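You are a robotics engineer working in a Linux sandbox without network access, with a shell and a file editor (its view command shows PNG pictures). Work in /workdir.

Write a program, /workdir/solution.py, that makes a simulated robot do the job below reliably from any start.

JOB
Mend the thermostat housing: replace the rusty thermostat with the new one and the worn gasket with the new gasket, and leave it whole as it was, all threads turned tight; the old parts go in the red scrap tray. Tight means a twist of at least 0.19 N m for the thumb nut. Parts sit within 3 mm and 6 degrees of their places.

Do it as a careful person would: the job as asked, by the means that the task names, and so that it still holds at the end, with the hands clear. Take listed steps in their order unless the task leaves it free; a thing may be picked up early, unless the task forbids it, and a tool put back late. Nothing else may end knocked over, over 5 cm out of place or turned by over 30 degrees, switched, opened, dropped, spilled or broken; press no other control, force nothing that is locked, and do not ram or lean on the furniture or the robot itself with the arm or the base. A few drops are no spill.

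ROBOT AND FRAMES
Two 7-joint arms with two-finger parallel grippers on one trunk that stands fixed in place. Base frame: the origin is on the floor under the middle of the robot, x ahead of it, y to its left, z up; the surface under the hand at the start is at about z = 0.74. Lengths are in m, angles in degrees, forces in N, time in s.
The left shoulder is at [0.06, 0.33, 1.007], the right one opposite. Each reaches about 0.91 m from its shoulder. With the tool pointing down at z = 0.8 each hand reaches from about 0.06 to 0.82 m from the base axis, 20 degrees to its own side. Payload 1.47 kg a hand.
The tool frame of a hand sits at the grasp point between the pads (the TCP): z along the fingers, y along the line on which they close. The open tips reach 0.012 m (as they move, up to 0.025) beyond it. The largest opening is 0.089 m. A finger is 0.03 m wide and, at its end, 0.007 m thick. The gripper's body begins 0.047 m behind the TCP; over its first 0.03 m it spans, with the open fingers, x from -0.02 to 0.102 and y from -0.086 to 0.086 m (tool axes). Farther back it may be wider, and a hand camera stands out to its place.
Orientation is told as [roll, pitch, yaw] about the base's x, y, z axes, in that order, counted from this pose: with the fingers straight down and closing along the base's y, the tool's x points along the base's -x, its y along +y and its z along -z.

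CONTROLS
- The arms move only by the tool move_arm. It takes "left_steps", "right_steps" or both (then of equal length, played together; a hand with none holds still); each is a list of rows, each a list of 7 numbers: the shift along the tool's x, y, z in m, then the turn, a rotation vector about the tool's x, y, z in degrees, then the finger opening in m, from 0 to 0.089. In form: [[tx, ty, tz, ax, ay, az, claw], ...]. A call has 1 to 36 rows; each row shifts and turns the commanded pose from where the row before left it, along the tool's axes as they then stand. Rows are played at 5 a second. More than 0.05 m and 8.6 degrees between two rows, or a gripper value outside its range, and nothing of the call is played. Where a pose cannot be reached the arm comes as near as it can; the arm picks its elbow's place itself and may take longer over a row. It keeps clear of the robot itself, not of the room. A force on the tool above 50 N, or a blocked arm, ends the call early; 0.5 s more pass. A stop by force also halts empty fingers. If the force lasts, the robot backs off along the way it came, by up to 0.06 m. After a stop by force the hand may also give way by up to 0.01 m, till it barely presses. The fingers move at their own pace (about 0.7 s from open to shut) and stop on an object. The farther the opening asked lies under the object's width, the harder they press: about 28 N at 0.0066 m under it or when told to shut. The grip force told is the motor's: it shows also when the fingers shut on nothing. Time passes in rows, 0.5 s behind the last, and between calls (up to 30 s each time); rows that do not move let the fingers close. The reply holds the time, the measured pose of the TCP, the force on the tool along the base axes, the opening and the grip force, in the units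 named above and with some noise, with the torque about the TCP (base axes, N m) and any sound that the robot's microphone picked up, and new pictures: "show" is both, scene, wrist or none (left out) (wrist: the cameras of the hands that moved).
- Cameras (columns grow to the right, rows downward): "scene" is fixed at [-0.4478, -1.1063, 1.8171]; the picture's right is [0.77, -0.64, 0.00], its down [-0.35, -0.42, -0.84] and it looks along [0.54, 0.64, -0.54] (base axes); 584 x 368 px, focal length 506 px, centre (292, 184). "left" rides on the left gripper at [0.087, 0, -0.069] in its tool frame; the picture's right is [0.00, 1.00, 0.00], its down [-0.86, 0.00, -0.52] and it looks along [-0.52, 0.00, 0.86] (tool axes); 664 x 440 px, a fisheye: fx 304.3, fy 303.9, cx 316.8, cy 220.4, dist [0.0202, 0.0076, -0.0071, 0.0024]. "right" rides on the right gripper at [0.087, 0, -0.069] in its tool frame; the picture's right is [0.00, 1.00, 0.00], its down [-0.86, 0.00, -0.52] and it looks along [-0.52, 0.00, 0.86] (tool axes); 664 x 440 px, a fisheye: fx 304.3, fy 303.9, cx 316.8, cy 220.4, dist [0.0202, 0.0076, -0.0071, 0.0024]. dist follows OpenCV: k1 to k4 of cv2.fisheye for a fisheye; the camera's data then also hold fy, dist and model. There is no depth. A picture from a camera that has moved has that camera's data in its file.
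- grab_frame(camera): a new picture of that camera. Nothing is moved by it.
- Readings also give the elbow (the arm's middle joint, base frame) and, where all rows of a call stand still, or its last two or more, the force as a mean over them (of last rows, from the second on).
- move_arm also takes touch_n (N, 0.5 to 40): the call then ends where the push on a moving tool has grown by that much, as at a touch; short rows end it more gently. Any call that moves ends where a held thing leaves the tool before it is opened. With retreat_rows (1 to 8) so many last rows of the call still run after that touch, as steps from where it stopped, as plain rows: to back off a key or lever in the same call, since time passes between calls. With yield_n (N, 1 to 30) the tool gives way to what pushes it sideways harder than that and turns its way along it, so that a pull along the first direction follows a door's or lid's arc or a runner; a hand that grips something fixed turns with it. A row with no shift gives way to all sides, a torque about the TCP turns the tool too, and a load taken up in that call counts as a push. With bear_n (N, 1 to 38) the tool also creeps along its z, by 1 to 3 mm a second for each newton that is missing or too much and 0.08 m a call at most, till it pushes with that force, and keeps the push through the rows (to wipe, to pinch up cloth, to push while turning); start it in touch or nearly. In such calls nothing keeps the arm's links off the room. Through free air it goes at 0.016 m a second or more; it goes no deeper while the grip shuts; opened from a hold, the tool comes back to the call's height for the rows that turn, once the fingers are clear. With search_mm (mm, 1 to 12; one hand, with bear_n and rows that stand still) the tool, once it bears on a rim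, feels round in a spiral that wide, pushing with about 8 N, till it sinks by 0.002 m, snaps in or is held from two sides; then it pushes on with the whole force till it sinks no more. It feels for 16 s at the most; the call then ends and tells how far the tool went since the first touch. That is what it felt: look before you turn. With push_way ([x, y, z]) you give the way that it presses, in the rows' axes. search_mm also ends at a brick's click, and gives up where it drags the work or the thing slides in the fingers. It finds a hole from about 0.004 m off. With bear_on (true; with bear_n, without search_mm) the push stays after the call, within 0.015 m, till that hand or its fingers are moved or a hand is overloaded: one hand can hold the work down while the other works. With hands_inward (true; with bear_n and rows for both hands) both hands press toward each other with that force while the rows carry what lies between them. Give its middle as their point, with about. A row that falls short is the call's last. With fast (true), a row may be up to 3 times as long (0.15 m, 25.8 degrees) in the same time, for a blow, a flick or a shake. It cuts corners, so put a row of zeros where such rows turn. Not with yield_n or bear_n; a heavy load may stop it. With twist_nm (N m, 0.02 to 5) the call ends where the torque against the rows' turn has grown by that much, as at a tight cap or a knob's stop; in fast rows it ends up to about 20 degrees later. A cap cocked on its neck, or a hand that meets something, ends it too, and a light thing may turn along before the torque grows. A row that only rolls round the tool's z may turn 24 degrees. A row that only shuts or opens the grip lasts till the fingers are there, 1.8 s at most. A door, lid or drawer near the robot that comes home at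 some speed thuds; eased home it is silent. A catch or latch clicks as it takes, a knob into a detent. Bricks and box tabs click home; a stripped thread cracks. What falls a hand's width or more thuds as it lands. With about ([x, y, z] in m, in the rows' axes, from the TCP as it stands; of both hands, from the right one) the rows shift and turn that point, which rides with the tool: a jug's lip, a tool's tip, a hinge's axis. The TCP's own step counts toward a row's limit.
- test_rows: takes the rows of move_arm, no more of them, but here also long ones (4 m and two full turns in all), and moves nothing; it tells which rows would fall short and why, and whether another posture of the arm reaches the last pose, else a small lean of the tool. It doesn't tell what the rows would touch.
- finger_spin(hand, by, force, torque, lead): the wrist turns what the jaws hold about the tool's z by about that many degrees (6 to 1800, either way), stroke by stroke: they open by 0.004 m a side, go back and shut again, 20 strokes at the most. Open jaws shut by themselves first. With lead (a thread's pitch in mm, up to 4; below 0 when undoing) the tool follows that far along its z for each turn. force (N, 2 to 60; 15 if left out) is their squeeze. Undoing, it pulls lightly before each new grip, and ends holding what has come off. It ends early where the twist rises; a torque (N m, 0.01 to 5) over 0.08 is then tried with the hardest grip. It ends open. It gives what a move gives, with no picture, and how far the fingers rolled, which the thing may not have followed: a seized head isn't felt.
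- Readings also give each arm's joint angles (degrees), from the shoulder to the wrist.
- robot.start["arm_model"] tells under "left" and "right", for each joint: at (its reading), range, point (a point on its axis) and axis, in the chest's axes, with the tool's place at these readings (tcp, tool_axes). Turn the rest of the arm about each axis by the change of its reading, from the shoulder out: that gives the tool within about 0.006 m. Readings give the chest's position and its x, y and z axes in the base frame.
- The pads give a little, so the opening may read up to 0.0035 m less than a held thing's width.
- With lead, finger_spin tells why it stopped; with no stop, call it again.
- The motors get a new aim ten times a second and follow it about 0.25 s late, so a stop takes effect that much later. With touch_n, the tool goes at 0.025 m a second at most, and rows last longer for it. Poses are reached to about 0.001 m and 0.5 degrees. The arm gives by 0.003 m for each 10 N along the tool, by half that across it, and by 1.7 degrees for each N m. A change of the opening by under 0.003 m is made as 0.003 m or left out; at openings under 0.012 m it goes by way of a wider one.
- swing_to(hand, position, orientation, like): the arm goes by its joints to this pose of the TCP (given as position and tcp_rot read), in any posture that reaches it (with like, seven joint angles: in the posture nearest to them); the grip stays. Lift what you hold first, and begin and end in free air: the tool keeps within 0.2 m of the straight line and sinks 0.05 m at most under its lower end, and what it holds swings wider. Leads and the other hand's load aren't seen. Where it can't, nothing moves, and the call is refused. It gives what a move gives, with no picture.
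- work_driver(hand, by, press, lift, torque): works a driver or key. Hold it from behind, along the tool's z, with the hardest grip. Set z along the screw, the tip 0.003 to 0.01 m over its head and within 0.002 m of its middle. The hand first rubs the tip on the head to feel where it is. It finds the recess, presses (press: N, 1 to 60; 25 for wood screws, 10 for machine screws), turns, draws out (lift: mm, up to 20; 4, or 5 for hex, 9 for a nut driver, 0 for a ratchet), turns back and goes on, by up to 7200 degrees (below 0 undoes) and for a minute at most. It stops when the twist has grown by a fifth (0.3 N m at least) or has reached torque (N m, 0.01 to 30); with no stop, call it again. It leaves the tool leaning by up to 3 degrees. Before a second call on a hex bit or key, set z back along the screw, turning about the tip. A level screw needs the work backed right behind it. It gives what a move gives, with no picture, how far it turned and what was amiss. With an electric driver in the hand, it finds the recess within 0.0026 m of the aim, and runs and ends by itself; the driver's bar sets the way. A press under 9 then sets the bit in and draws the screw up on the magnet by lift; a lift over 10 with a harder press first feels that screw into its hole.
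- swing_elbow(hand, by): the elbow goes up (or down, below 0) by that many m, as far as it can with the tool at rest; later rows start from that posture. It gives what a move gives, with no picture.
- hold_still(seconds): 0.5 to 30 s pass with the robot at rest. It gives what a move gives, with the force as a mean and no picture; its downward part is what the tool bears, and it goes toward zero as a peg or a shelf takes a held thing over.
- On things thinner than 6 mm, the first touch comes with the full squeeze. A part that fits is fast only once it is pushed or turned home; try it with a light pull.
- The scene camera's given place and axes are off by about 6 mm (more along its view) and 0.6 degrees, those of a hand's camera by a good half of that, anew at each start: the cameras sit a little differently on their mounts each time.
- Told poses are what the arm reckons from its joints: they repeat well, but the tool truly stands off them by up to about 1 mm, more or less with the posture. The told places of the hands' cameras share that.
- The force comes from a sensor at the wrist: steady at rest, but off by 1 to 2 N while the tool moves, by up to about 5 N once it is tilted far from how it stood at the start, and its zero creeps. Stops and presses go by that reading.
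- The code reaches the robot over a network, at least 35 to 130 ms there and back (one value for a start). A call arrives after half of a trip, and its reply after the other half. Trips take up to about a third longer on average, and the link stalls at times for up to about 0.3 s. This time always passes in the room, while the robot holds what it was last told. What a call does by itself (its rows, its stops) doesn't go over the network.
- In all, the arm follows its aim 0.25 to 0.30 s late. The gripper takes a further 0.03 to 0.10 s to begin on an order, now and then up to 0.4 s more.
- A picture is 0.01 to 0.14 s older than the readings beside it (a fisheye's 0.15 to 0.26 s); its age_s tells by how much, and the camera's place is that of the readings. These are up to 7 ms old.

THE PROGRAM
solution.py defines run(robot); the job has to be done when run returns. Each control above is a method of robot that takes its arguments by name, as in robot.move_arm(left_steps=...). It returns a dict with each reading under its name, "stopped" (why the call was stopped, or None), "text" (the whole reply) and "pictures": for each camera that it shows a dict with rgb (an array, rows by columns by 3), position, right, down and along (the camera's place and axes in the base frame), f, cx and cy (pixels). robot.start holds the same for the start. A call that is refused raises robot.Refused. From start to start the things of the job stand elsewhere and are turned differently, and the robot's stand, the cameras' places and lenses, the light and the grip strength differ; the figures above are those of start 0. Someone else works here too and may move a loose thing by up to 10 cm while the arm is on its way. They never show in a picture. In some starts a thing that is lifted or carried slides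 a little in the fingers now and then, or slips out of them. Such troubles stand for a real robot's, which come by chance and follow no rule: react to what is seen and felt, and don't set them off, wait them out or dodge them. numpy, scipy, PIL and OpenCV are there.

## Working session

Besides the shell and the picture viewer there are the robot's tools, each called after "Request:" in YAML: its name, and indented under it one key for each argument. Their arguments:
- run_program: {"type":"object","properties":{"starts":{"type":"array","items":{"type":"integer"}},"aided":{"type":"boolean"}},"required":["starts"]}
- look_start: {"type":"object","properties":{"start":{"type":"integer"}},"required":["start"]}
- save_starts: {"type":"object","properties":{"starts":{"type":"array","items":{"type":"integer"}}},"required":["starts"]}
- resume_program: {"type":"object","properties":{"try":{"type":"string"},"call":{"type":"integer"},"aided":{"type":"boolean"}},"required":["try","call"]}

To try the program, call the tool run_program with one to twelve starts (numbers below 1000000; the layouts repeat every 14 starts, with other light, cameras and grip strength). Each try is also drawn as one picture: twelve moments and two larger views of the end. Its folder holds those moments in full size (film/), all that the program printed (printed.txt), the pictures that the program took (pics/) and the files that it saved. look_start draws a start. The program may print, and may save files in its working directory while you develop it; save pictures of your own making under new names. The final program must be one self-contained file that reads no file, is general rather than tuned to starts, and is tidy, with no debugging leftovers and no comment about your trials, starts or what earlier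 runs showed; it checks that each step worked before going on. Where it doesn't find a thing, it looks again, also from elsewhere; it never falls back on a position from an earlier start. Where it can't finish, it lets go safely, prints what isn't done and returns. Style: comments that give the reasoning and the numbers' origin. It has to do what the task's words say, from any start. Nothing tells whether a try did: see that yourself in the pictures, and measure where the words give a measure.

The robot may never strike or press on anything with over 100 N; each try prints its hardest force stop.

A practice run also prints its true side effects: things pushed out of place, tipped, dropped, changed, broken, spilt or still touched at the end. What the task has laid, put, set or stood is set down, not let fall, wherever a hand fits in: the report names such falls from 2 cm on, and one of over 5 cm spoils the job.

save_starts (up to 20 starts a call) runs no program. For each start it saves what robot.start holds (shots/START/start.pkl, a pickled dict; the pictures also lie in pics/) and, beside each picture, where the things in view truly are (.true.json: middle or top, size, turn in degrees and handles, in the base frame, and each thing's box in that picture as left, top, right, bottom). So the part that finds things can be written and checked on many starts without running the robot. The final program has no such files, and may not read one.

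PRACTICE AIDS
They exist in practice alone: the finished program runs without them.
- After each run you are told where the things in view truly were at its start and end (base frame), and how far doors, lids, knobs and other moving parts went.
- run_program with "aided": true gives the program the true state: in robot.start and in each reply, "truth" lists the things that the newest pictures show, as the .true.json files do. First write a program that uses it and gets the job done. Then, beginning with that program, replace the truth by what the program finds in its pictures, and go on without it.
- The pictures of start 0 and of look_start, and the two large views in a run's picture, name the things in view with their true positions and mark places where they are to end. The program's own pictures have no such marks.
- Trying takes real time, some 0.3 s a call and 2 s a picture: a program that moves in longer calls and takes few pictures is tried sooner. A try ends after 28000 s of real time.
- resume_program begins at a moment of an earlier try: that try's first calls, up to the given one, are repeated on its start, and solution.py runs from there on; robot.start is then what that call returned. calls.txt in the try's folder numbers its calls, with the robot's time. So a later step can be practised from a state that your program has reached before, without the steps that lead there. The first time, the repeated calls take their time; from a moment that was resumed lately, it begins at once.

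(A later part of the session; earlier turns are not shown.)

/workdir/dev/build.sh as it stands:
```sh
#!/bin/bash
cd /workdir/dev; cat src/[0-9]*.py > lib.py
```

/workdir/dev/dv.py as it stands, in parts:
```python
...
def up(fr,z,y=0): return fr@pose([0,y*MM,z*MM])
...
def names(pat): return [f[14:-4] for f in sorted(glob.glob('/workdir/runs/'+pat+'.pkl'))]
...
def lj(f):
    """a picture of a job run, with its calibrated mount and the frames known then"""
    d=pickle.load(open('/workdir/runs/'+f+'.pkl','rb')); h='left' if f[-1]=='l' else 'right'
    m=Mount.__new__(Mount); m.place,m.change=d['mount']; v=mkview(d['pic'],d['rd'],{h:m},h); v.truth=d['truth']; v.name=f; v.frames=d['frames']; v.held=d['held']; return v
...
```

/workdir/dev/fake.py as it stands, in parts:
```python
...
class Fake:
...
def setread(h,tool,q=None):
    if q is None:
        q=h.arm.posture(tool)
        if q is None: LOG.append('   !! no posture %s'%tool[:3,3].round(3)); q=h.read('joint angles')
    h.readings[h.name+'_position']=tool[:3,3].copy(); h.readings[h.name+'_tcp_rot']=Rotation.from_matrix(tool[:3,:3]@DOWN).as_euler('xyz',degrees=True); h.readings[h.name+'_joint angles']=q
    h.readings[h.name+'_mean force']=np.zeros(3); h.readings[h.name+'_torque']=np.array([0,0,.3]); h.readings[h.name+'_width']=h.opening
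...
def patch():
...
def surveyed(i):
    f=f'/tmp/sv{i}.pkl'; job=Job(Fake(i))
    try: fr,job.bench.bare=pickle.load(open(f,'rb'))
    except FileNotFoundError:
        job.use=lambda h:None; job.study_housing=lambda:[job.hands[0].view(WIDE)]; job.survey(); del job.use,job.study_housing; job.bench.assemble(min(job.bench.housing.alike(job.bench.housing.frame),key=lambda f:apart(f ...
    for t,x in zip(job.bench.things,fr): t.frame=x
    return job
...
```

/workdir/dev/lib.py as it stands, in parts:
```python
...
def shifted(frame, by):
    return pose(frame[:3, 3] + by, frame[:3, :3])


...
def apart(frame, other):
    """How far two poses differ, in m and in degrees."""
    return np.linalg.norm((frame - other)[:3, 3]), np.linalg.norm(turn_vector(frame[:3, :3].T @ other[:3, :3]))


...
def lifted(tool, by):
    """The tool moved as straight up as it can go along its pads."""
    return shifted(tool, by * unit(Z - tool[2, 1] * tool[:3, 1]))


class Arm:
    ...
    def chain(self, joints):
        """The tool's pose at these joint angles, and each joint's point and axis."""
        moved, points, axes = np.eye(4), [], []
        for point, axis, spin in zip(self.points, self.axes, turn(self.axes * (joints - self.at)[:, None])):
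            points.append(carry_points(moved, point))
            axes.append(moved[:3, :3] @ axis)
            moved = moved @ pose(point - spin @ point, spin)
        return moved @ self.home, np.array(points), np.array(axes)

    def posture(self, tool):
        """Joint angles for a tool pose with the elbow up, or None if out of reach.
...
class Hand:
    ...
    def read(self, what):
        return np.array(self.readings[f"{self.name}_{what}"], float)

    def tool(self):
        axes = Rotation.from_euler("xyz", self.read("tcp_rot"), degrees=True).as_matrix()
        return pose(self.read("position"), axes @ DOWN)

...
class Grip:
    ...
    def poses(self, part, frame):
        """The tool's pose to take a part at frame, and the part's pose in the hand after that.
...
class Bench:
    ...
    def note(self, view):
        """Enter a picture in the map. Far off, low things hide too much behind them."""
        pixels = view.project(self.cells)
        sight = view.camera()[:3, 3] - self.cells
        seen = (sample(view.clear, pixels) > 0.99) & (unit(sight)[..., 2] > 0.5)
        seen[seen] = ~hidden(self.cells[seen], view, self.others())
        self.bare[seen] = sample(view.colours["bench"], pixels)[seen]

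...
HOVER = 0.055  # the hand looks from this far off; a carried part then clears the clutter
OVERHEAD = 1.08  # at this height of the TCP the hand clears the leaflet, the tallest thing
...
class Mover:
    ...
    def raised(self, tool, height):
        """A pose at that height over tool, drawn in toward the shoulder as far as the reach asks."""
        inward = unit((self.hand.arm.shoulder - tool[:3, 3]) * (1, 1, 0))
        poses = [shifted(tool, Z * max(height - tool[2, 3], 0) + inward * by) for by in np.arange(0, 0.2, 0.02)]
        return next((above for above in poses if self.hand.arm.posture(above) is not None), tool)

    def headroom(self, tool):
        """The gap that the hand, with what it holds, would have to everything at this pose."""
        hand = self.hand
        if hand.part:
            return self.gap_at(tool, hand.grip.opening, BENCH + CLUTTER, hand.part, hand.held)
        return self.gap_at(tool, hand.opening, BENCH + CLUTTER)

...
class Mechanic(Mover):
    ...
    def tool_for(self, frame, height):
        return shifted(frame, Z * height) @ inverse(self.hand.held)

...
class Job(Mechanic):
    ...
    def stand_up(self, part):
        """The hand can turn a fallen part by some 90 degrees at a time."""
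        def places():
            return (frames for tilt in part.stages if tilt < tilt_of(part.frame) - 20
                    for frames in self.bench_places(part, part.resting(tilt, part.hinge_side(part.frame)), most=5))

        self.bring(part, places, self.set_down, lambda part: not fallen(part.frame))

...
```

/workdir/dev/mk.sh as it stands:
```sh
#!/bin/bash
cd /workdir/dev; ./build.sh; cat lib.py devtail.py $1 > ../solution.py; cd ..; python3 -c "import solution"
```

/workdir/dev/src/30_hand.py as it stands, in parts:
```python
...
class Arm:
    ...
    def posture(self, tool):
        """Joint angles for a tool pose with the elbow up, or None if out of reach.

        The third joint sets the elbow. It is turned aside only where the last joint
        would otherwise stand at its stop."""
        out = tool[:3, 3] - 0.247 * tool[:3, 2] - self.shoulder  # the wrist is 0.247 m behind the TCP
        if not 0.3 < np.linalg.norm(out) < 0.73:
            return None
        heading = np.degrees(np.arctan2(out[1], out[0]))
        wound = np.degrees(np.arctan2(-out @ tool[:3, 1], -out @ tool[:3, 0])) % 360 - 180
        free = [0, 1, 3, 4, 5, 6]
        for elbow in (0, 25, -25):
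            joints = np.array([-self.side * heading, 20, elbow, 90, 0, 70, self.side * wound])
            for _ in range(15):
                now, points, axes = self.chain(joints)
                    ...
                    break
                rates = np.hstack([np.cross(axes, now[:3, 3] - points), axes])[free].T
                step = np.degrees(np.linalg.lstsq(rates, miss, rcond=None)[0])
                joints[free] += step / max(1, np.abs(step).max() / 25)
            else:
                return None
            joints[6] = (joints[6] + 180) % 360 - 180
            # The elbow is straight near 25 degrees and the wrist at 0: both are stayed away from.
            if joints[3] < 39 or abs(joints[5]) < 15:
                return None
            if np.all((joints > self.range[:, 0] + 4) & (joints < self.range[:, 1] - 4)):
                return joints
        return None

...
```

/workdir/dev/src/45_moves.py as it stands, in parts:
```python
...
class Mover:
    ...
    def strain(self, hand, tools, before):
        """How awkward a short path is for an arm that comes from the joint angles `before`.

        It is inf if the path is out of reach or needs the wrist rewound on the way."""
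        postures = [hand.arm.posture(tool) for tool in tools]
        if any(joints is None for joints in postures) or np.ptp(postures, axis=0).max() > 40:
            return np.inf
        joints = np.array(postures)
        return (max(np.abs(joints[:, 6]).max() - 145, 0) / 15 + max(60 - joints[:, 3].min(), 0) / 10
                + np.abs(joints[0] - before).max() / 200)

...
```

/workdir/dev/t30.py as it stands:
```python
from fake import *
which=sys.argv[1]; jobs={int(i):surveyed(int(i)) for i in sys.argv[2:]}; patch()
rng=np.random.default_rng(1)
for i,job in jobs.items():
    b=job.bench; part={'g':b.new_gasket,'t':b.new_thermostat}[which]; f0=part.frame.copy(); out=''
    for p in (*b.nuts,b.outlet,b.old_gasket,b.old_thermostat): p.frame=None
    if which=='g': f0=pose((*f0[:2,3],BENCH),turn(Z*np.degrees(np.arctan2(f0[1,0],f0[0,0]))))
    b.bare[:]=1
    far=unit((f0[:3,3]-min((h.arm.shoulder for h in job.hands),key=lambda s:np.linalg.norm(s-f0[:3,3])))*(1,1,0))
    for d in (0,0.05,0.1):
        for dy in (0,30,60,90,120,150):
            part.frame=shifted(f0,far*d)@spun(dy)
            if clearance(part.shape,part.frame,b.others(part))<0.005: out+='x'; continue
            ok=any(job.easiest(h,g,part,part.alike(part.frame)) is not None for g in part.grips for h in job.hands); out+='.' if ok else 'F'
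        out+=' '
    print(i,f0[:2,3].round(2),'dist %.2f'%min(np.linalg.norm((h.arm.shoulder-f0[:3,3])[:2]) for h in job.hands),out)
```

```bash
cd /workdir/runs; grep -B14 -A100 "!!! .*missed it" 025_start206/log.txt | sed -E 's/ +/ /g; s/\[ /[/g' | cut -c1-190
```

```text
 277 544.8 l 1r d[0. 0. 0.] a[0. 0. 0.] -> [697.7 120.1 928. ] rot[-0.1 -0.1 0. ] w34.3 F[0. 0.2 -0.4] m-0.1 T0.03 J7 -162 
 278 546.1 l 3r d[-0. -0. -10.] a[0. 0. 0.] touch_n=15 -> [697.7 120.5 937.8] rot[-0.1 -0.1 0. ] w34.3 F[0.3 0.1 0.1] T0.01 J7 -162 
 279 548.2 l swing_to -> [549.9 209.3 898. ] rot[-0.1 -0.3 60.2] w34.3 F[0.4 0.4 0.2] T0.01 J7 -106 
 280 549.2 l swing_to -> [549.7 209.1 837.9] rot[0.1 -0.2 60. ] w34.3 F[0.1 0. 0.2] T0.02 J7 -106 
 281 550.1 l 1r d[0. 0. 0.] a[0. 0. 0.] show=wrist -> [549.7 209.2 838.3] rot[0. -0.2 60. ] w34.3 F[0.3 0.1 0. ] m0.2 T0.02 J7 -106 
 fit left thumb nut q0.79 l0.72 s0.75 [550.4 209.4 755.3] yaw 60.0 tilt 0.0 | truth-est [-0.4 -0.4 0.7] yaw 87 tilt 0
 fit left thumb nut q0.79 l0.73 s0.76 [550.5 209.6 754.7] yaw 60.0 tilt 0.0 | truth-est [-0.5 -0.6 1.3] yaw 87 tilt 0
 282 551.3 l 2r d[-0.1 -0.2 0. ] a[0. 0. 0.] -> [549.7 209.1 838.3] rot[0. -0.2 60. ] w34.3 F[0.1 0. 0.2] T0.03 J7 -106 
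 283 552.4 l 2r d[-0.4 -0.3 0.2] a[-0. 0.1 -0. ] -> [551.3 209.9 838.2] rot[-0.1 0.3 60. ] w34.3 F[0.1 0. 0. ] T0.01 J7 -107 
 284 553.5 l 2r d[0.6 0.4 0.1] a[-0.1 -0.2 0. ] -> [549.7 209.2 837.3] rot[0. -0.2 60. ] w34.3 F[0.1 0. 0.1] T0.01 J7 -106 
 285 554.5 l 2r d[-0.3 -0.4 -0.5] a[0. 0.1 0. ] -> [550.8 208.7 838.4] rot[0. -0.2 60. ] w34.3 F[0.3 0.2 0.3] T0.02 J7 -106 
 286 557.0 l 9r d[-0.1 -0.1 45. ] a[0. 0. 0.] touch_n=5 -> [549.8 209. 793.3] rot[0. -0.2 60. ] w34.3 F[0.1 0.3 0.4] T0.01 J7 -106 
 287 558.7 l 5r d[-0. -0. 10.] a[0. 0. 0.] touch_n=3 -> [550.5 209.1 783.2] rot[0. -0.2 60. ] w34.3 F[-0.3 0. 0.4] T0.01 J7 -106 
 288 559.7 l 1r d[0. 0. 0.] a[0. 0. 0.] -> [550.7 209.1 783.3] rot[-0.1 0.2 60. ] w15.2 F[0.1 0.1 0.3] m0.2 T0.02 J7 -106 
!!! Mishap pick the fingers missed it
FREE_HAND
 289 560.8 l 1r d[0. 0. 0.] a[0. 0. 0.] -> [550.7 209.1 783.3] rot[-0.1 0.2 60. ] w34.3 F[0. -0.1 0.1] m0.1 T0.02 J7 -106 
 290 563.6 l 11r d[0.1 -0. -55. ] a[0. 0. 0.] touch_n=8 -> [550.4 209.1 838.2] rot[-0.2 0.2 60. ] w34.3 F[-0.2 -0.1 -0.2] T0.01 J7 -106 
FIND left thumb nut
 291 564.9 l 1r d[0. 0. 0.] a[0. 0. 0.] -> [550.4 209.2 838. ] rot[-0.1 0.2 60. ] w88.9 F[0. -0.1 -0.1] m-0.0 T0.02 J7 -106 
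 292 566.2 l swing_to -> [549.8 209.6 959.5] rot[0.1 -0.1 76.2] w88.9 F[0.3 -0.3 0.1] T0.01 J7 -90 
 293 567.0 l 1r d[0. 0. 0.] a[0. 0. 0.] show=wrist -> [549.9 209.5 959.9] rot[0.2 -0.1 76.1] w88.9 F[0.1 0. -0.1] m-0.1 T0.02 J7 -90 
 294 571.5 l swing_to -> [549.9 209.2 959.8] rot[0.1 0. -104.1] w88.9 F[-0.1 0.2 0. ] T0.01 J7 90 
 295 572.4 l 1r d[0. 0. 0.] a[0. 0. 0.] show=wrist -> [549.9 209.3 959.7] rot[0.1 0. -104.1] w88.9 F[0.1 0.1 -0.1] m-0.1 T0.01 J7 90 
 fit left thumb nut q0.31 l0.45 s0.37 [492.3 247.7 755.2] yaw -0.0 tilt 0.0 | truth-est [-6.3 0.3 -3.2] yaw 111 tilt 80
 fit left thumb nut q0.72 l0.85 s0.78 [485.7 247.3 751. ] yaw 79.1 tilt 85.1 | truth-est [0.3 0.7 1. ] yaw 111 tilt 80
 296 584.8 l swing_to -> [484.9 247. 850.6] rot[-0.1 0.1 79.1] w88.9 F[0.2 0.1 0.5] T0.03 J7 -90 
 297 585.7 l 1r d[0. 0. 0.] a[0. 0. 0.] show=wrist -> [485. 246.7 850.5] rot[0. 0.1 79.1] w88.9 F[0. 0.2 0.1] m0.2 T0.03 J7 -90 
 298 590.2 l swing_to -> [485.4 247.7 850.6] rot[0.1 0. -100.9] w88.9 F[-0.2 -0.3 0. ] T0.02 J7 90 
 299 591.0 l 1r d[0. 0. 0.] a[0. 0. 0.] show=wrist -> [485.4 247.6 850.5] rot[0.1 0. -101. ] w88.9 F[-0.1 -0.1 0. ] m0.1 T0.02 J7 90 
 fit left thumb nut q0.23 l0.31 s0.27 [488.8 249.9 755.2] yaw -0.0 tilt 0.0 | truth-est [-2.8 -1.9 -3.2] yaw 111 tilt 80
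 fit left thumb nut q0.70 l0.83 s0.76 [485.8 247.7 751.4] yaw 145.5 tilt 76.8 | truth-est [0.2 0.3 0.6] yaw 111 tilt 80
STAND_UP left thumb nut
PICK left thumb nut ('left', 'waist', 'tool tilt 24', 'goal', array([560., 190., 740.]), 'tilt 0')
 300 596.9 l 1r d[0. 0. 0.] a[0. 0. 0.] -> [485.3 247.6 850.5] rot[0.1 0. -101. ] w40.2 F[-0.4 0. 0.2] m0.1 T0.02 J7 90 
 301 598.7 l swing_to -> [478.7 271.7 828.4] rot[-16. -18.8 -18.2] w40.2 F[-0.2 -0.6 -0.2] T0.04 J7 120 
 302 599.6 l 1r d[0. 0. 0.] a[0. 0. 0.] show=wrist -> [478.5 271.7 828.6] rot[-15.9 -18.8 -18.5] w40.2 F[0.2 -0.1 -0.1] m0.0 T0.00 J7 120 
 fit left thumb nut q0.59 l0.76 s0.67 [486. 247.6 751.3] yaw -161.3 tilt 76.8 | truth-est [-0. 0.4 0.7] yaw 111 tilt 80
 fit left thumb nut q0.59 l0.77 s0.67 [486.3 247.5 751. ] yaw -161.3 tilt 76.8 | truth-est [-0.3 0.5 1. ] yaw 111 tilt 80
 303 600.8 l 2r d[-0.2 0.1 0. ] a[0. 0. 0.] -> [478.5 271.7 828.5] rot[-15.9 -18.8 -18.5] w40.2 F[0.2 -0.1 -0.1] T0.00 J7 120 
 304 601.9 l 2r d[-0.2 0.2 0.4] a[-0.1 -0. 0. ] -> [479.7 271.4 827.3] rot[-15.9 -18.8 -18.5] w40.2 F[0.2 -0.4 0.1] T0.02 J7 120 
 305 603.0 l 2r d[0.3 -0.1 -0.6] a[-0.1 -0. 0. ] -> [478.6 271.8 828.3] rot[-15.9 -18.8 -18.5] w40.2 F[0.1 0. 0.1] T0.01 J7 120 
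 306 604.0 l 2r d[-0.2 0.1 0.3] a[-0.1 -0. 0. ] -> [478.7 271.7 828.3] rot[-15.9 -18.8 -18.5] w40.2 F[0.4 -0.1 0.2] T0.00 J7 120 
 307 606.5 l 9r d[15.1 -0.1 42.4] a[0. 0. 0.] touch_n=5 -> [473.7 261.4 783.7] rot[-16. -18.8 -18.5] w40.2 F[-0.1 -0.1 -0.2] T0.01 J7 110 
 308 608.1 l 5r d[3.4 -0. 9.4] a[0. 0. 0.] touch_n=3 -> [473.3 259.3 775. ] rot[-15.9 -18.8 -18.5] w40.2 F[0.1 0. 0.2] T0.01 J7 107 
 309 609.2 l 1r d[0. 0. 0.] a[0. 0. 0.] -> [473.1 259. 774.9] rot[-15.4 -18.8 -18.7] w26.1 F[-0.1 -0.2 0.5] m0.3 T0.01 J7 107 
 310 612.7 l 14r d[-17.8 -14. -50.1] a[0. 0. 0.] touch_n=15 -> [472.9 258.9 829.7] rot[-15.4 -18.8 -18.6] w26.1 F[0.2 -0.2 -0.4] T0.01 J7 122 
SET_DOWN left thumb nut
!!! Mishap set_down there is no clear way for the hand
FREE_HAND
SET_DOWN left thumb nut
 311 614.9 l swing_to -> [517.3 172.2 830.6] rot[-15.6 -18.9 -21.2] w26.1 F[-0.1 -0.1 -0.3] T0.01 J7 133 
 312 616.6 l 1r d[0. 0. 0.] a[0. 0. 0.] show=wrist -> [518.2 171.8 830.6] rot[-15.6 -18.9 -21.3] w26.1 F[0.1 -0.4 -0.3] m-0.3 T0.02 J7 133 
 fit left thumb nut q0.33 l0.59 s0.44 [530.4 160.1 807.2] yaw -164.3 tilt 76.8 | truth-est [-0.4 -1.1 -0.2] yaw 106 tilt 80
 fit left thumb nut q0.52 l0.60 s0.56 [529.9 159.4 807.4] yaw -163.2 tilt 77.1 | truth-est [0.1 -0.4 -0.4] yaw 106 tilt 80
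 held [-19.9 0.1 36.2] [0.4 -0.2 -0. ] nominal [-21.4 -0. 32. ]
 313 617.6 l 1r d[-0.2 0.9 0. ] a[-0.4 0.2 0. ] -> [518.3 171.6 830.6] rot[-15.1 -18.9 -21.4] w26.1 F[0.2 -0.2 -0.4] T-0.01 J7 134 
 314 620.3 l 10r d[15. 11.5 43. ] a[0. 0. 0.] touch_n=5 -> [518.8 172.9 783.4] rot[-15.1 -18.8 -21.4] w26.1 F[0.2 -0.5 -0.1] T0.01 J7 122 
 315 622.6 l 10r d[4.5 3.4 12.8] a[0. 0. 0.] touch_n=2.5 -> [519.2 172.2 774.9] rot[-15.1 -18.9 -21.4] w26.1 F[0.6 0. 0.2] T-0.01 J7 120 STOP stopped in row 8 (left hand): the force on the t
 316 623.7 l 1r d[0. 0. 0.] a[0. 0. 0.] -> [519.1 172.2 774.8] rot[-15.1 -18.9 -21.4] w39.8 F[0.2 -0.4 0.2] m0.2 T0.01 J7 120 
 317 626.5 l 11r d[-18.4 0. -51.8] a[0. 0. 0.] touch_n=8 -> [525.7 184. 828. ] rot[-15.1 -18.5 -21.4] w39.8 F[0. -0.3 0.1] T0.01 J7 132 
FIND left thumb nut
 318 627.8 l 1r d[0. 0. 0.] a[0. 0. 0.] -> [525.5 184. 827.9] rot[-15.1 -18.5 -21.4] w88.9 F[-0.1 -0.2 -0.2] m-0.0 T0.01 J7 132 
 319 633.1 l swing_to -> [544.1 152.5 959.7] rot[0. -0.1 69.9] w88.9 F[0.1 -0.4 0.1] T0.02 J7 -89 
 320 633.9 l 1r d[0. 0. 0.] a[0. 0. 0.] show=wrist -> [544.1 152.6 959.7] rot[0. -0.1 70. ] w88.9 F[-0.2 -0.1 0.3] m0.1 T0.02 J7 -89 
 321 638.4 l swing_to -> [543.8 152.7 959.6] rot[-0.1 0.1 -110.3] w88.9 F[0.1 -0.2 0.3] T0.01 J7 90 
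 322 639.2 l 1r d[0. 0. 0.] a[0. 0. 0.] show=wrist -> [543.9 152.8 959.6] rot[-0.1 0.1 -110.4] w88.9 F[0.1 -0.2 0.2] m0.2 T0.01 J7 90 
 fit left thumb nut q0.26 l0.45 s0.35 [540.2 156.5 755.2] yaw -0.0 tilt 0.0 | truth-est [-9.2 3.5 -3.2] yaw 109 tilt 80
 fit left thumb nut q0.82 l0.83 s0.82 [531.7 160.2 750.5] yaw 131.8 tilt 74.2 | truth-est [-0.7 -0.2 1.5] yaw 109 tilt 80
 323 651.7 l swing_to -> [531.8 160.2 850. ] rot[0. -0.2 70.3] w88.9 F[0.1 -0.2 0.3] T0.01 J7 -89 
 324 652.6 l 1r d[0. 0. 0.] a[0. 0. 0.] show=wrist -> [531.9 160.2 850.3] rot[0. -0.2 70.4] w88.9 F[-0.1 -0.1 0.2] m0.2 T0.01 J7 -89 
 325 657.0 l swing_to -> [532. 160.4 850.1] rot[0.1 -0.1 -109.7] w88.9 F[0. -0.1 0.2] T0.02 J7 90 
 326 657.9 l 1r d[0. 0. 0.] a[0. 0. 0.] show=wrist -> [532. 160.4 850.1] rot[0.1 -0.1 -109.7] w88.9 F[-0.1 0. 0.5] m0.3 T0.03 J7 90 
 fit left thumb nut q0.26 l0.37 s0.31 [540.6 157.8 755.3] yaw 0.0 tilt 0.0 | truth-est [-9.6 2.2 -3.3] yaw 109 tilt 80
 fit left thumb nut q0.74 l0.82 s0.78 [531.6 160.2 751.7] yaw 107.2 tilt 75.8 | truth-est [-0.6 -0.2 0.3] yaw 109 tilt 80
PICK left thumb nut ('left', 'waist', 'tool tilt 33', 'goal', array([540., 230., 740.]), 'tilt 0')
 327 664.9 l 1r d[0. 0. 0.] a[0. 0. 0.] -> [532. 160.4 850.1] rot[0.1 -0.1 -109.7] w40.2 F[0.1 -0.3 0.4] m0.3 T0.02 J7 90 
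 328 667.2 l swing_to -> [522.9 185.5 829.2] rot[-17. -28.4 -18.2] w40.2 F[0.2 -0.5 0.2] T0.02 J7 106 
 329 668.1 l 1r d[0. 0. 0.] a[0. 0. 0.] show=wrist -> [522.9 185.1 829.1] rot[-17. -28.4 -18.3] w40.2 F[0. -0.2 0.2] m0.2 T0.01 J7 106 
 fit left thumb nut q0.56 l0.73 s0.64 [530.9 159.9 751.6] yaw 159.2 tilt 75.8 | truth-est [0.1 0.1 0.4] yaw 109 tilt 80
 fit left thumb nut q0.60 l0.73 s0.66 [531.3 159.6 751.3] yaw 159.2 tilt 75.8 | truth-est [-0.3 0.4 0.7] yaw 109 tilt 80
 330 669.4 l 2r d[0.5 -0.5 -0.1] a[0. 0. 0.] -> [522.9 185.1 829.1] rot[-17. -28.4 -18.3] w40.2 F[0. -0.6 0.3] T0.04 J7 106 
 331 670.6 l 2r d[0.5 -0.1 0.2] a[-0.1 -0. -0.1] -> [522.2 185.8 828.2] rot[-17. -28.4 -18. ] w40.2 F[0.4 0.5 0.1] T-0.03 J7 105 
 332 671.7 l 2r d[-0.4 -0.4 -0. ] a[0. 0. 0.1] -> [522. 184.8 828.1] rot[-17. -28.4 -17.8] w40.2 F[0.3 -0.5 0.3] T0.01 J7 106 
 333 672.8 l 2r d[-0.3 0.2 -0.3] a[0.1 0. 0.2] -> [522. 184.9 829.2] rot[-17. -28.4 -18.3] w40.2 F[0.1 -0.3 0.2] T0.01 J7 106 
 334 675.2 l 9r d[22.1 -0.1 39.2] a[0. 0. 0.] touch_n=5 -> [516.8 174.3 784.7] rot[-17. -28.4 -18.3] w40.2 F[0.2 -0.3 0. ] T0.01 J7 90 
 335 676.9 l 5r d[4.9 -0. 8.7] a[0. 0. 0.] touch_n=3 -> [515.6 172.2 775.6] rot[-17. -28.4 -18.3] w40.2 F[0.2 -0.1 0.2] T0.00 J7 87 
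 336 678.2 l 1r d[0. 0. 0.] a[0. 0. 0.] -> [515.4 172.3 775.3] rot[-17. -28.4 -18.3] w26.1 F[0. -0.2 0.3] m0.3 T0.01 J7 87 
 337 681.6 l 14r d[-26.2 -14. -46.3] a[0. 0. 0.] touch_n=15 -> [515.8 171.8 830.1] rot[-17. -28.4 -18.3] w26.1 F[0.1 -0.4 -0.7] T0.02 J7 106 
SET_DOWN left thumb nut
!!! Mishap set_down there is no clear way for the hand
FREE_HAND
SET_DOWN left thumb nut
 338 682.9 l swing_to -> [498.6 85.6 831.4] rot[-17.1 -28.4 -32.8] w26.1 F[0.4 -0.2 -0.3] T-0.02 J7 107 
 339 683.8 l 1r d[0. 0. 0.] a[0. 0. 0.] show=wrist -> [498.6 86.1 831.6] rot[-17.1 -28.4 -32.8] w26.1 F[0.1 -0.4 -0.4] m-0.4 T0.01 J7 107 
 fit left thumb nut q0.29 l0.57 s0.41 [509.6 70.1 807.9] yaw 145.0 tilt 75.8 | truth-est [0.4 -1.1 0.1] yaw 73 tilt 79
 fit left thumb nut q0.57 l0.82 s0.68 [512.5 65.4 807.8] yaw 155.4 tilt 82.4 | truth-est [-2.5 3.6 0.2] yaw 73 tilt 79
 held [-21. -0.2 42.6] [0.6 -6.7 0. ] nominal [-18.4 -0. 35.8]
 340 684.8 l 1r d[0.4 1.3 -3.8] a[-0.6 6.7 -0. ] -> [498.3 89. 833.5] rot[-15.4 -22.1 -35. ] w26.1 F[0. -0.5 -0.2] T0.03 J7 123 
 341 687.5 l 10r d[17.6 11.7 42. ] a[0. 0. 0.] touch_n=5 -> [499. 89.4 786.9] rot[-15.4 -22.2 -35. ] w26.1 F[0.1 -0.7 -0.3] T0.02 J7 112 
 342 689.8 l 10r d[5.2 3.5 12.5] a[0. 0. 0.] touch_n=2.5 -> [498.8 89.2 778.7] rot[-15.4 -22.2 -35. ] w26.1 F[0.2 -0.7 0.3] T0.02 J7 110 STOP stopped in row 8 (left hand): the force on the t
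 343 690.8 l 1r d[0. 0. 0.] a[0. 0. 0.] -> [498.7 89.1 778.7] rot[-15.4 -22.2 -35. ] w39.8 F[0.1 -0.3 0.3] m0.2 T0.01 J7 110 
 344 693.7 l 11r d[-21.4 -0. -50.6] a[0. 0. 0.] touch_n=8 -> [506.7 99.7 831.6] rot[-15.4 -22.2 -35. ] w39.8 F[0.2 -0.3 -0.2] T0.00 J7 121 
FIND left thumb nut
 345 695.0 l 1r d[0. 0. 0.] a[0. 0. 0.] -> [507.5 99.5 831.6] rot[-15.5 -21.9 -35. ] w88.5 F[0.2 -0.5 -0.1] m0.0 T0.01 J7 122 
 346 700.0 l swing_to -> [520.8 59.8 960.7] rot[-0.3 0.2 59.6] w88.5 F[0.2 0. 0.2] T0.02 J7 -90 
 347 700.9 l 1r d[0. 0. 0.] a[0. 0. 0.] show=wrist -> [520.8 59.8 960.4] rot[-0.2 0.2 59.7] w88.5 F[0.1 -0.2 0.4] m0.2 T0.02 J7 -90 
 348 705.4 l swing_to -> [521.1 60. 960.2] rot[0.2 0.1 -120.4] w88.5 F[-0.3 -0.1 0.1] T0.02 J7 90 
 349 706.2 l 1r d[0. 0. 0.] a[0. 0. 0.] show=wrist -> [520.8 59.4 959.8] rot[0.2 0.1 -120.5] w88.5 F[0. -0.1 0. ] m0.1 T0.02 J7 90 
 fit left thumb nut q0.29 l0.38 s0.33 [504.1 70.1 755.3] yaw 0.0 tilt 0.0 | truth-est [-2.1 -2.1 -3.3] yaw -22 tilt 80
 fit left thumb nut q0.78 l0.81 s0.79 [503.2 68.1 750.2] yaw 111.1 tilt 74.0 | truth-est [-1.2 -0.1 1.8] yaw -22 tilt 80
 350 718.0 l swing_to -> [503.2 68.2 850.5] rot[0.1 -0.1 59.5] w88.5 F[0.3 -0.2 0.2] T0.02 J7 -89 
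 351 718.9 l 1r d[0. 0. 0.] a[0. 0. 0.] show=wrist -> [503.2 68.1 850.7] rot[0.1 -0.1 59.6] w88.5 F[0.1 -0.2 0.3] m0.4 T0.01 J7 -88 
 352 723.3 l swing_to -> [503.3 68.1 850.1] rot[0.1 -0.1 -120.5] w88.5 F[0.2 0. 0.3] T0.01 J7 89 
 353 724.2 l 1r d[0. 0. 0.] a[0. 0. 0.] show=wrist -> [503.3 68.1 850.3] rot[0.1 -0.1 -120.6] w88.5 F[0. -0.1 0.3] m0.3 T0.01 J7 89 
```

```bash
cd /workdir/runs; grep -B14 -A44 "!!! .*something lies" 025_start213/log.txt | sed -E 's/ +/ /g; s/\[ /[/g' | cut -c1-190
```

```text
 175 334.9 l 19r d[0. 0.1 -72.2] a[0. 0. 0.] touch_n=15 -> [545.7 -29.7 905.8] rot[0.1 -0.2 87.3] w12.0 F[0. -0.1 -0.4] T-0.01 J7 -55 
SET_DOWN rusty thermostat
 176 337.0 l swing_to -> [559.1 135.6 889.1] rot[0.1 -0.2 113.3] w12.0 F[-0.2 0.1 -0.4] T0.00 J7 -45 
 177 338.7 l swing_to -> [558.6 137.3 858.7] rot[0.1 -0.2 113.3] w12.0 F[-0.3 -0.1 -0.3] T0.00 J7 -46 
 178 339.5 l 1r d[0. 0. 0.] a[0. 0. 0.] show=wrist -> [558.6 137.1 858.8] rot[0.1 -0.2 113.3] w12.0 F[-0.2 -0.2 -0.3] m-0.3 T0.00 J7 -46 
 fit rusty thermostat q0.67 l0.71 s0.69 [558.8 136.5 823.2] yaw 23.2 tilt 1.0 | truth-est [-0.8 0.5 -1.2] yaw 23 tilt 0
 fit rusty thermostat q0.71 l0.73 s0.72 [558.8 136.7 823.4] yaw 23.1 tilt 2.3 | truth-est [-0.8 0.3 -1.4] yaw 23 tilt 0
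 held [0.4 0. 58.8] [0. -0.7 0.1] nominal [0. 0. 60.]
 fit scrap tray q0.90 l0.66 s0.77 [575.6 210.5 751.5] yaw 53.7 tilt 0.0 | truth-est [-0.6 0.5 0.5] yaw -36 tilt 0
 fit scrap tray q0.90 l0.78 s0.84 [575.6 210.5 751.5] yaw 53.7 tilt 0.0 | truth-est [-0.6 0.5 0.5] yaw -36 tilt 0
 179 340.6 l 1r d[-0.9 0.5 1.2] a[-0. 0.7 -0.2] -> [557.7 137.5 857.4] rot[0. 0.8 113.8] w12.0 F[-0.2 0. -0.3] T0.00 J7 -46 
 180 343.2 l 10r d[-0.6 -0. 47. ] a[0. 0. 0.] touch_n=5 -> [557.8 138. 810.8] rot[-0.1 0.8 113.8] w12.0 F[-0.3 0.3 0.3] T0.01 J7 -46 
 181 344.3 l 10r d[-0.2 -0. 14. ] a[0. 0. 0.] touch_n=2.5 -> [557.8 138. 810.8] rot[-0.1 0.8 113.8] w12.0 F[-0.1 0.1 0.7] T0.00 J7 -46 STOP stopped in row 3 (left hand): the force on the too
 182 346.7 l 9r d[0.6 -0.1 -40. ] a[0. 0. 0.] touch_n=15 -> [557.9 137.6 850.4] rot[-0.1 0.9 113.8] w12.0 F[0.1 0. -0.4] T-0.01 J7 -46 
!!! Mishap set_down something lies where it was to go
FREE_HAND
SET_DOWN rusty thermostat
 183 348.6 l swing_to -> [699.5 100.6 853.1] rot[0.2 0.8 134.9] w12.0 F[-0.3 0.1 -0.5] T0.00 J7 -26 
 184 349.5 l 1r d[0. 0. 0.] a[0. 0. 0.] show=wrist -> [699.3 100.8 853.5] rot[0.2 0.8 134.9] w12.0 F[-0.3 0.1 -0.6] m-0.6 T0.00 J7 -26 
 fit rusty thermostat q0.23 l0.23 s0.23 [700.1 99.7 817.5] yaw 44.9 tilt 0.2 | truth-est [-1.1 1.3 -7.5] yaw 45 tilt 1
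 fit rusty thermostat q0.79 l0.79 s0.79 [699.8 100.2 811.2] yaw 44.5 tilt 1.5 | truth-est [-0.8 0.8 -1.2] yaw 45 tilt 1
 held [-0.8 -0.1 65.5] [-0. -2.3 0.4] nominal [0. 0. 60.]
 185 350.7 l 1r d[-0.6 0.1 -6.7] a[0. 1.6 -0.4] -> [698. 101.2 859.9] rot[-0.2 2.2 135.4] w12.0 F[0. -0.2 -0.5] T0.00 J7 -25 
 186 353.3 l 10r d[-1.9 0. 47. ] a[0. 0. 0.] touch_n=5 -> [698.7 101.7 813.6] rot[-0.2 2.2 135.4] w12.0 F[0. 0. -0.2] T0.00 J7 -26 
 187 355.3 l 10r d[-0.6 0. 14. ] a[0. 0. 0.] touch_n=2.5 -> [699.1 101.5 806.9] rot[-0.2 2.2 135.4] w12.0 F[-0.1 0.1 0.5] T0.00 J7 -26 STOP stopped in row 7 (left hand): the force on the too
 188 356.3 l 1r d[0. 0. 0.] a[0. 0. 0.] -> [699. 101.5 806.9] rot[-0.2 2.2 135.4] w30.4 F[-0.2 -0.1 0.4] m0.4 T0.00 J7 -26 
 189 359.1 l 11r d[2.1 0. -55. ] a[0. 0. 0.] touch_n=8 -> [698.8 101.8 862.4] rot[-0.2 2.3 135.4] w30.4 F[0.2 0.1 0. ] T0.00 J7 -25 
 190 359.9 l 1r d[0. 0. 0.] a[0. 0. 0.] show=wrist -> [698.7 102. 861.6] rot[-0.2 2.2 135.4] w30.4 F[0.2 0.1 0.3] m0.2 T-0.01 J7 -25 
 fit rusty thermostat q0.68 l0.56 s0.62 [700.7 100.2 763.2] yaw 45.5 tilt 0.0 | truth-est [0.3 -0.2 0.8] yaw 45 tilt 0
 fit rusty thermostat q0.80 l0.66 s0.73 [701.4 99.6 764.1] yaw 45.0 tilt 0.0 | truth-est [-0.4 0.4 -0.1] yaw 45 tilt 0
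PICK rusty thermostat ('left', 0, 'tool tilt 0', 'goal', array([558., 136., 744.]), 'tilt 0')
 191 361.7 l swing_to -> [701.2 99.3 856.1] rot[-0.1 -0.1 134.9] w30.4 F[0.2 0. 0.7] T0.00 J7 -25 
 192 362.5 l 1r d[0. 0. 0.] a[0. 0. 0.] show=wrist -> [701.6 99.6 856. ] rot[-0.1 -0.1 134.9] w30.4 F[0.1 -0.3 0.5] m0.5 T0.00 J7 -25 
 fit rusty thermostat q0.77 l0.64 s0.70 [701.2 99.6 764.2] yaw 45.6 tilt 0.0 | truth-est [-0.2 0.4 -0.2] yaw 45 tilt 0
 fit rusty thermostat q0.79 l0.66 s0.72 [701.6 99.3 764.8] yaw 45.1 tilt 0.0 | truth-est [-0.6 0.7 -0.8] yaw 45 tilt 0
 193 363.7 l 2r d[-0.2 0.1 -0.1] a[0. 0. -0.6] -> [701.6 99.5 856. ] rot[-0.1 -0.1 135.6] w30.4 F[-0.2 -0.3 0.6] T0.00 J7 -24 
 194 364.7 l 2r d[-0.3 0.1 -0. ] a[-0.1 0.1 -0. ] -> [701. 100.3 856.1] rot[-0.1 0. 135.6] w30.4 F[-0.2 0. 0.7] T0.00 J7 -24 
 195 365.7 l 2r d[0.4 0.2 0.1] a[-0.1 -0. -0. ] -> [701.3 99.9 855.7] rot[-0.1 -0.1 135.6] w30.4 F[0.1 -0.1 0.6] T0.01 J7 -24 
 196 366.7 l 2r d[0.1 0.2 -0.2] a[-0.1 0.1 -0. ] -> [701.1 99.6 856. ] rot[0.4 0. 135.6] w30.4 F[0.1 -0.1 0.5] T0.00 J7 -25 
 197 369.1 l 9r d[-0.1 -0.2 45. ] a[0. 0. 0.] touch_n=5 -> [701.2 98.8 810.9] rot[0.4 0. 135.6] w30.4 F[-0.2 0.1 0.6] T-0.01 J7 -25 
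 198 370.8 l 5r d[-0. -0. 10.] a[0. 0. 0.] touch_n=3 -> [701.2 99.3 800.5] rot[0.4 0. 135.6] w30.4 F[-0.2 -0.1 0.6] T0.00 J7 -25 
 199 372.0 l 1r d[0. 0. 0.] a[0. 0. 0.] -> [701.1 99.3 801.2] rot[0.4 0. 135.6] w12.0 F[-0.4 -0.1 0.4] m0.4 T0.00 J7 -25 
 200 375.4 l 14r d[0.1 0.2 -55. ] a[0. 0. 0.] touch_n=15 -> [701.2 99.4 855.5] rot[0.4 0. 135.6] w12.0 F[-0.3 -0.3 -0.5] T0.00 J7 -25 
SET_DOWN rusty thermostat
 201 377.2 l swing_to -> [558.1 136.4 858.9] rot[-0.3 -0.2 173.8] w12.0 F[-0.1 -0.1 -0.3] T0.01 J7 15 
 202 378.0 l 1r d[0. 0. 0.] a[0. 0. 0.] show=wrist -> [558.4 136.3 858.7] rot[-0.3 -0.2 173.7] w12.0 F[0. 0. -0.3] m-0.3 T0.01 J7 15 
 fit rusty thermostat q0.70 l0.75 s0.72 [558.5 136.5 821.6] yaw 83.7 tilt 0.7 | truth-est [-1.5 0.5 -0.6] yaw 84 tilt 1
 fit rusty thermostat q0.78 l0.77 s0.78 [557.9 136.6 821.5] yaw 83.9 tilt 2.8 | truth-est [-0.9 0.4 -0.5] yaw 84 tilt 1
 held [-1.4 -0.3 60.4] [0.6 -2.5 -0.2] nominal [0. 0. 60.]
 fit scrap tray q0.83 l0.76 s0.80 [575.5 210.5 751.5] yaw 53.7 tilt 0.0 | truth-est [-0.5 0.5 0.5] yaw -36 tilt 0
 fit scrap tray q0.83 l0.63 s0.72 [575.5 210.5 751.5] yaw 53.7 tilt 0.0 | truth-est [-0.5 0.5 0.5] yaw -36 tilt 0
 203 379.3 l 1r d[-1.5 -0.2 -0.4] a[-0.6 2.5 0.3] -> [556.2 136.6 859.7] rot[0.6 2.6 173.5] w12.0 F[-0.3 0.1 -0.4] T0.00 J7 15 
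 204 381.9 l 10r d[-2.1 -0.5 47. ] a[0. 0. 0.] touch_n=5 -> [557.4 136.7 812.3] rot[0.5 2.6 173.5] w12.0 F[-0.2 -0.1 -0.3] T0.00 J7 15 
 205 383.8 l 10r d[-0.6 -0.1 14. ] a[0. 0. 0.] touch_n=2.5 -> [557.7 136.5 805.7] rot[0.5 2.6 173.5] w12.0 F[0.3 -0.2 0.4] T0.00 J7 15 STOP stopped in row 7 (left hand): the force on the too
 206 384.8 l 1r d[0. 0. 0.] a[0. 0. 0.] -> [557.6 136.6 805.6] rot[0.5 2.6 173.5] w30.4 F[-0.1 0. 0.3] m0.4 T0.00 J7 15 
 207 387.6 l 11r d[2.5 0. -54.9] a[0. 0. 0.] touch_n=8 -> [556.9 137. 861.2] rot[0.5 2.6 173.5] w30.4 F[-0.2 0.1 0.1] T-0.02 J7 15 
 208 388.4 l 1r d[0. 0. 0.] a[0. 0. 0.] show=wrist -> [556.7 137. 860.7] rot[0.5 2.6 173.5] w30.4 F[-0.2 0.1 0.1] m0.1 T-0.02 J7 15 
 fit rusty thermostat q0.69 l0.43 s0.54 [558.9 136.3 767.2] yaw 84.1 tilt 0.0 | truth-est [0.1 -0.3 -0.2] yaw 83 tilt 0
 fit rusty thermostat q0.68 l0.45 s0.55 [559.2 136.3 767.7] yaw 83.9 tilt 0.0 | truth-est [-0.2 -0.3 -0.7] yaw 83 tilt 0
```

```bash
cd /workdir/dev; grep -A70 "^FIND left thumb nut" ../runs/025_start206/log.txt | grep -E "PICK|!!!" ; grep -E "^ +310 " ../runs/025_start206/calls.txt | cut -c1-300; cat > t34.py <<'E'
from fake import *
import lib
job=Job(Fake(10)); b=job.bench
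for n in names('025_start206/[0-9]*'):
    if int(n.split('/')[1][:-1])>299: break
    v=lj(n)
    for t in b.things: t.frame=v.frames.get(t.name)
    b.note(v)
v0=v; v=lj('025_start206/302l')
for t in b.things: t.frame=v.frames.get(t.name)
for h in job.hands: h.readings.update(v0.rd); h.aim=h.tool(); h.housing=b.housing.frame
job.hand=job.hands[0]; patch()
op=Mechanic.pick
def pick(s,part,way):
    g=way.grip; print(way.hand.name,'goal',way.goal[:3,3],'tool z',(way.goal@g.rolled)[:3,2]); op(s,part,way); h=s.hand
    goal=s.tool_for(way.goal,HOVER); q0=h.read('joint angles'); q1=h.arm.posture(goal); print(q0.round(),q1.round()); print('ends',s.headroom(h.aim),s.headroom(goal))
    print([round(s.headroom(h.arm.chain(q0+(q1-q0)*k)[0])*1e3) for k in np.linspace(0,1,20)])
    for height in np.arange(min(h.aim[2, 3], goal[2, 3]) + 0.03, OVERHEAD + 0.06, 0.03):
        first, last = s.raised(h.aim, height), s.raised(goal, height); qs=[q0,h.arm.posture(first),h.arm.posture(last),q1]
        print('%.2f'%height,first[:3,3],last[:3,3],qs[2].round(),[[round(s.headroom(h.arm.chain(a+(c-a)*k)[0])*1e3) for k in np.linspace(0,1,8)] for a,c in zip(qs,qs[1:])])
    raise SystemExit
Mechanic.pick=pick
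job.stand_up(b.nuts[0])
E
python3 t34.py
```

```text
PICK left thumb nut ('left', 'waist', 'tool tilt 24', 'goal', array([560., 190., 740.]), 'tilt 0')
!!! Mishap set_down there is no clear way for the hand
PICK left thumb nut ('left', 'waist', 'tool tilt 33', 'goal', array([540., 230., 740.]), 'tilt 0')
!!! Mishap set_down there is no clear way for the hand
PICK left thumb nut ('right', 'waist', 'tool tilt 30', 'goal', array([550., 210., 740.]), 'tilt 0')
PICK left thumb nut ('left', 0, 'tool tilt 0', 'goal', array([696., 174., 817.]), 'tilt 0')
left goal [0.56 0.19 0.74] tool z [ 0.808 -0.217 -0.548]Traceback (most recent call last):
  File "/workdir/dev/t34.py", line 23, in <module>
    job.stand_up(b.nuts[0])
    ~~~~~~~~~~~~^^^^^^^^^^^
  File "/workdir/dev/lib.py", line 1672, in stand_up
    self.bring(part, places, self.set_down, lambda part: not fallen(part.frame))
    ~~~~~~~~~~^^^^^^^^^^^^^^^^^^^^^^^^^^^^^^^^^^^^^^^^^^^^^^^^^^^^^^^^^^^^^^^^^^
  File "/workdir/dev/lib.py", line 1664, in bring
    self.persist(part.name, attempt)
    ~~~~~~~~~~~~^^^^^^^^^^^^^^^^^^^^
  File "/workdir/dev/lib.py", line 1572, in persist
    if attempt():
       ~~~~~~~^^
  File "/workdir/dev/lib.py", line 1661, in attempt
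    self.pick(part, stop)
    ~~~~~~~~~^^^^^^^^^^^^
  File "/workdir/dev/t34.py", line 16, in pick
    goal=s.tool_for(way.goal,HOVER); q0=h.read('joint angles'); q1=h.arm.posture(goal); print(q0.round(),q1.round()); print('ends',s.headroom(h.aim),s.headroom(goal))
                                                                                                         ^^^^^^^^
AttributeError: 'NoneType' object has no attribute 'round'
```

```bash
cd /workdir/dev; python3 - <<'E'
s=open('t34.py').read()
s=s.replace("op(s,part,way); h=s.hand","h=way.hand; t=g.poses(part,way.goal)[0]; print([h.arm.posture(x).round() for x in (t,lifted(t,HOVER),shifted(t,Z*HOVER))]); op(s,part,way); h=s.hand; print(apart(s.tool_for(way.goal,0),t))")
open('t34.py','w').write(s)
E
python3 t34.py 2>&1 | head -4
```

```text
left goal [0.56 0.19 0.74] tool z [ 0.808 -0.217 -0.548]
[array([ 16.,  40.,   0., 148.,   1., -65.,   0.]), array([ 16.,  27.,   0., 153.,   1., -57.,   0.]), array([ 16.,  27.,   0., 153.,   1., -57.,   0.])]
(np.float64(0.004713796042906636), np.float64(3.576958710191282e-15))
Traceback (most recent call last):
```

```bash
cd /workdir/dev; cat > ed.py <<'E'
def sub(f,a,b):
    s=open('/workdir/dev/src/'+f).read(); assert s.count(a)==1,(f,a,s.count(a)); open('/workdir/dev/src/'+f,'w').write(s.replace(a,b))
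E
python3 - <<'E'
from ed import *
sub('30_hand.py','if joints[3] < 39 or abs(joints[5]) < 15:','if joints[3] < 34 or joints[5] < 7:')
sub('30_hand.py','if not 0.3 < np.linalg.norm(out) < 0.73:','if not 0.28 < np.linalg.norm(out) < 0.73:')
sub('45_moves.py','''        It is inf if the path is out of reach or needs the wrist rewound on the way."""
        postures = [hand.arm.posture(tool) for tool in tools]
        if any(joints is None for joints in postures) or np.ptp(postures, axis=0).max() > 40:
            return np.inf
        joints = np.array(postures)
''','''        It is inf if the path is out of reach or needs the wrist rewound on the way. Elbow
        and wrist keep some degrees in hand, as the part will not be quite where planned."""
        postures = [hand.arm.posture(tool) for tool in tools]
        if any(joints is None for joints in postures) or np.ptp(postures, axis=0).max() > 40:
            return np.inf
        joints = np.array(postures)
        if joints[:, 3].min() < 39 or joints[:, 3].max() > 148 or joints[:, 5].min() < 15:
            return np.inf
''')
E
./build.sh; cat > t35.py <<'E'
from fake import *
job=surveyed(10); h=job.hands[0]
for j4 in (140,145,148,150,155,160):
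    print(j4,[round(np.linalg.norm((lambda t:t[:3,3]-0.247*t[:3,2])(h.arm.chain(np.array([0,20,0,j4,0,j6,0.]))[0])-h.arm.shoulder),3) for j6 in (15,45,90,120)])
E
python3 t35.py; python3 t30.py t 10; python3 t30.py g 7 8 12; grep -n "posture(" src/*.py
```

```text
140 [np.float64(0.416), np.float64(0.414), np.float64(0.382), np.float64(0.345)]
145 [np.float64(0.393), np.float64(0.39), np.float64(0.356), np.float64(0.32)]
148 [np.float64(0.378), np.float64(0.375), np.float64(0.341), np.float64(0.304)]
150 [np.float64(0.368), np.float64(0.365), np.float64(0.33), np.float64(0.294)]
155 [np.float64(0.344), np.float64(0.339), np.float64(0.305), np.float64(0.268)]
160 [np.float64(0.318), np.float64(0.313), np.float64(0.279), np.float64(0.242)]
10 [0.8  0.01] dist 0.80 ...... ...... FFFFFF 
7 [ 0.77 -0.25] dist 0.71 ...... ...... ...... 
8 [ 0.73 -0.36] dist 0.67 ...... ...... ...... 
12 [ 0.8  -0.24] dist 0.74 ...... ...... ...... 
src/30_hand.py:47:    def posture(self, tool):
src/45_moves.py:41:        postures = [hand.arm.posture(tool) for tool in tools]
src/45_moves.py:67:        before = hand.read("joint angles") if source is None else hand.arm.posture(grip.poses(part, source)[0])
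src/45_moves.py:90:        return next((above for above in poses if self.hand.arm.posture(above) is not None), tool)
src/45_moves.py:124:            postures = [hand.arm.posture(tool) for tool in route]
src/45_moves.py:155:                if hand.arm.posture(tool) is not None and self.gap_at(tool, WIDE, BENCH + CLUTTER) > 0.015:
src/50_job.py:228:            hand.arm.posture(self.tool_for(frame, rise(nut, frame))), -1) - 15))
```

```bash
cd /workdir/dev; python3 - <<'E'
from ed import *
sub('45_moves.py','''        It is inf if the path is out of reach or needs the wrist rewound on the way. Elbow
        and wrist keep some degrees in hand, as the part will not be quite where planned."""''','''        It is inf if the path is out of reach or needs the wrist rewound on the way."""''')
sub('45_moves.py','''        if joints[:, 3].min() < 39 or joints[:, 3].max() > 148 or joints[:, 5].min() < 15:
            return np.inf
''','')
sub('45_moves.py','postures = [hand.arm.posture(tool) for tool in route]','postures = [hand.arm.posture(tool, spare=0) for tool in route]')
sub('30_hand.py','def posture(self, tool):','def posture(self, tool, spare=1):')
sub('30_hand.py','''        would otherwise stand at its stop."""''','''        would otherwise stand at its stop. Plans keep some reach to spare, as things
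        turn out to be a little off; the move itself (spare 0) may use it up."""''')
sub('30_hand.py','if not 0.28 < np.linalg.norm(out) < 0.73:','if not 0.27 + 0.03 * spare < np.linalg.norm(out) < 0.73:')
sub('30_hand.py','if joints[3] < 34 or joints[5] < 7:','if joints[3] < 34 + 5 * spare or joints[5] < 7 + 8 * spare:')
E
./mk.sh; sed -i 's/q=h.arm.posture(tool)$/q=h.arm.posture(tool,0)/' fake.py; ls *.py | head -3; cat t28.py | head -60
```

```text
base.py
devtail.py
dims.py
from dv import *
ims=[]
def test(ns,name,middle):
    V=[lj(n) for n in ns]; b=benchof(V[0]); part=b.by[name]; part.frame=None; t0=time.time()
    t=tru(V[0],name)[0]; up=b.fit_upright(part,V,middle,0.2); f=b.fit_fallen(part,V,middle,0.2)
    print(ns,'upright %.2f fallen q%.2f l%.2f s%.2f'%(score(up),f.quality,f.likeness,score(f)),'tilt %.0f/%d'%(angle_between(f.frame[:3,2],Z),t['tilt']),((t['centre']-carry_points(f.frame,part.shape.middle))*1e3).round(1),'%.1fs'%(time.time()-t0))
    for v in V: ims.append(overlay(v,[(part.shape,f.frame)],2.5 if 'therm' in name else 1,40 if 'therm' in name else 100))
test(['018_start12/194l','018_start12/200l'],'new thermostat',(0.45,0.01))
test(['018_start12/196l','018_start12/198l'],'new thermostat',(0.45,0.01))
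test(['017_start12/194l','017_start12/196l'],'new thermostat',(0.45,0.01))
test(['015_start13/282l','015_start13/284l'],'new thermostat',(0.57,-0.03))
test(['018_start12/267l','018_start12/269l'],'water outlet',(0.55,0.17))
test(['018_start12/263l','018_start12/265l'],'water outlet',(0.55,0.17))
sheet(ims,6)
```

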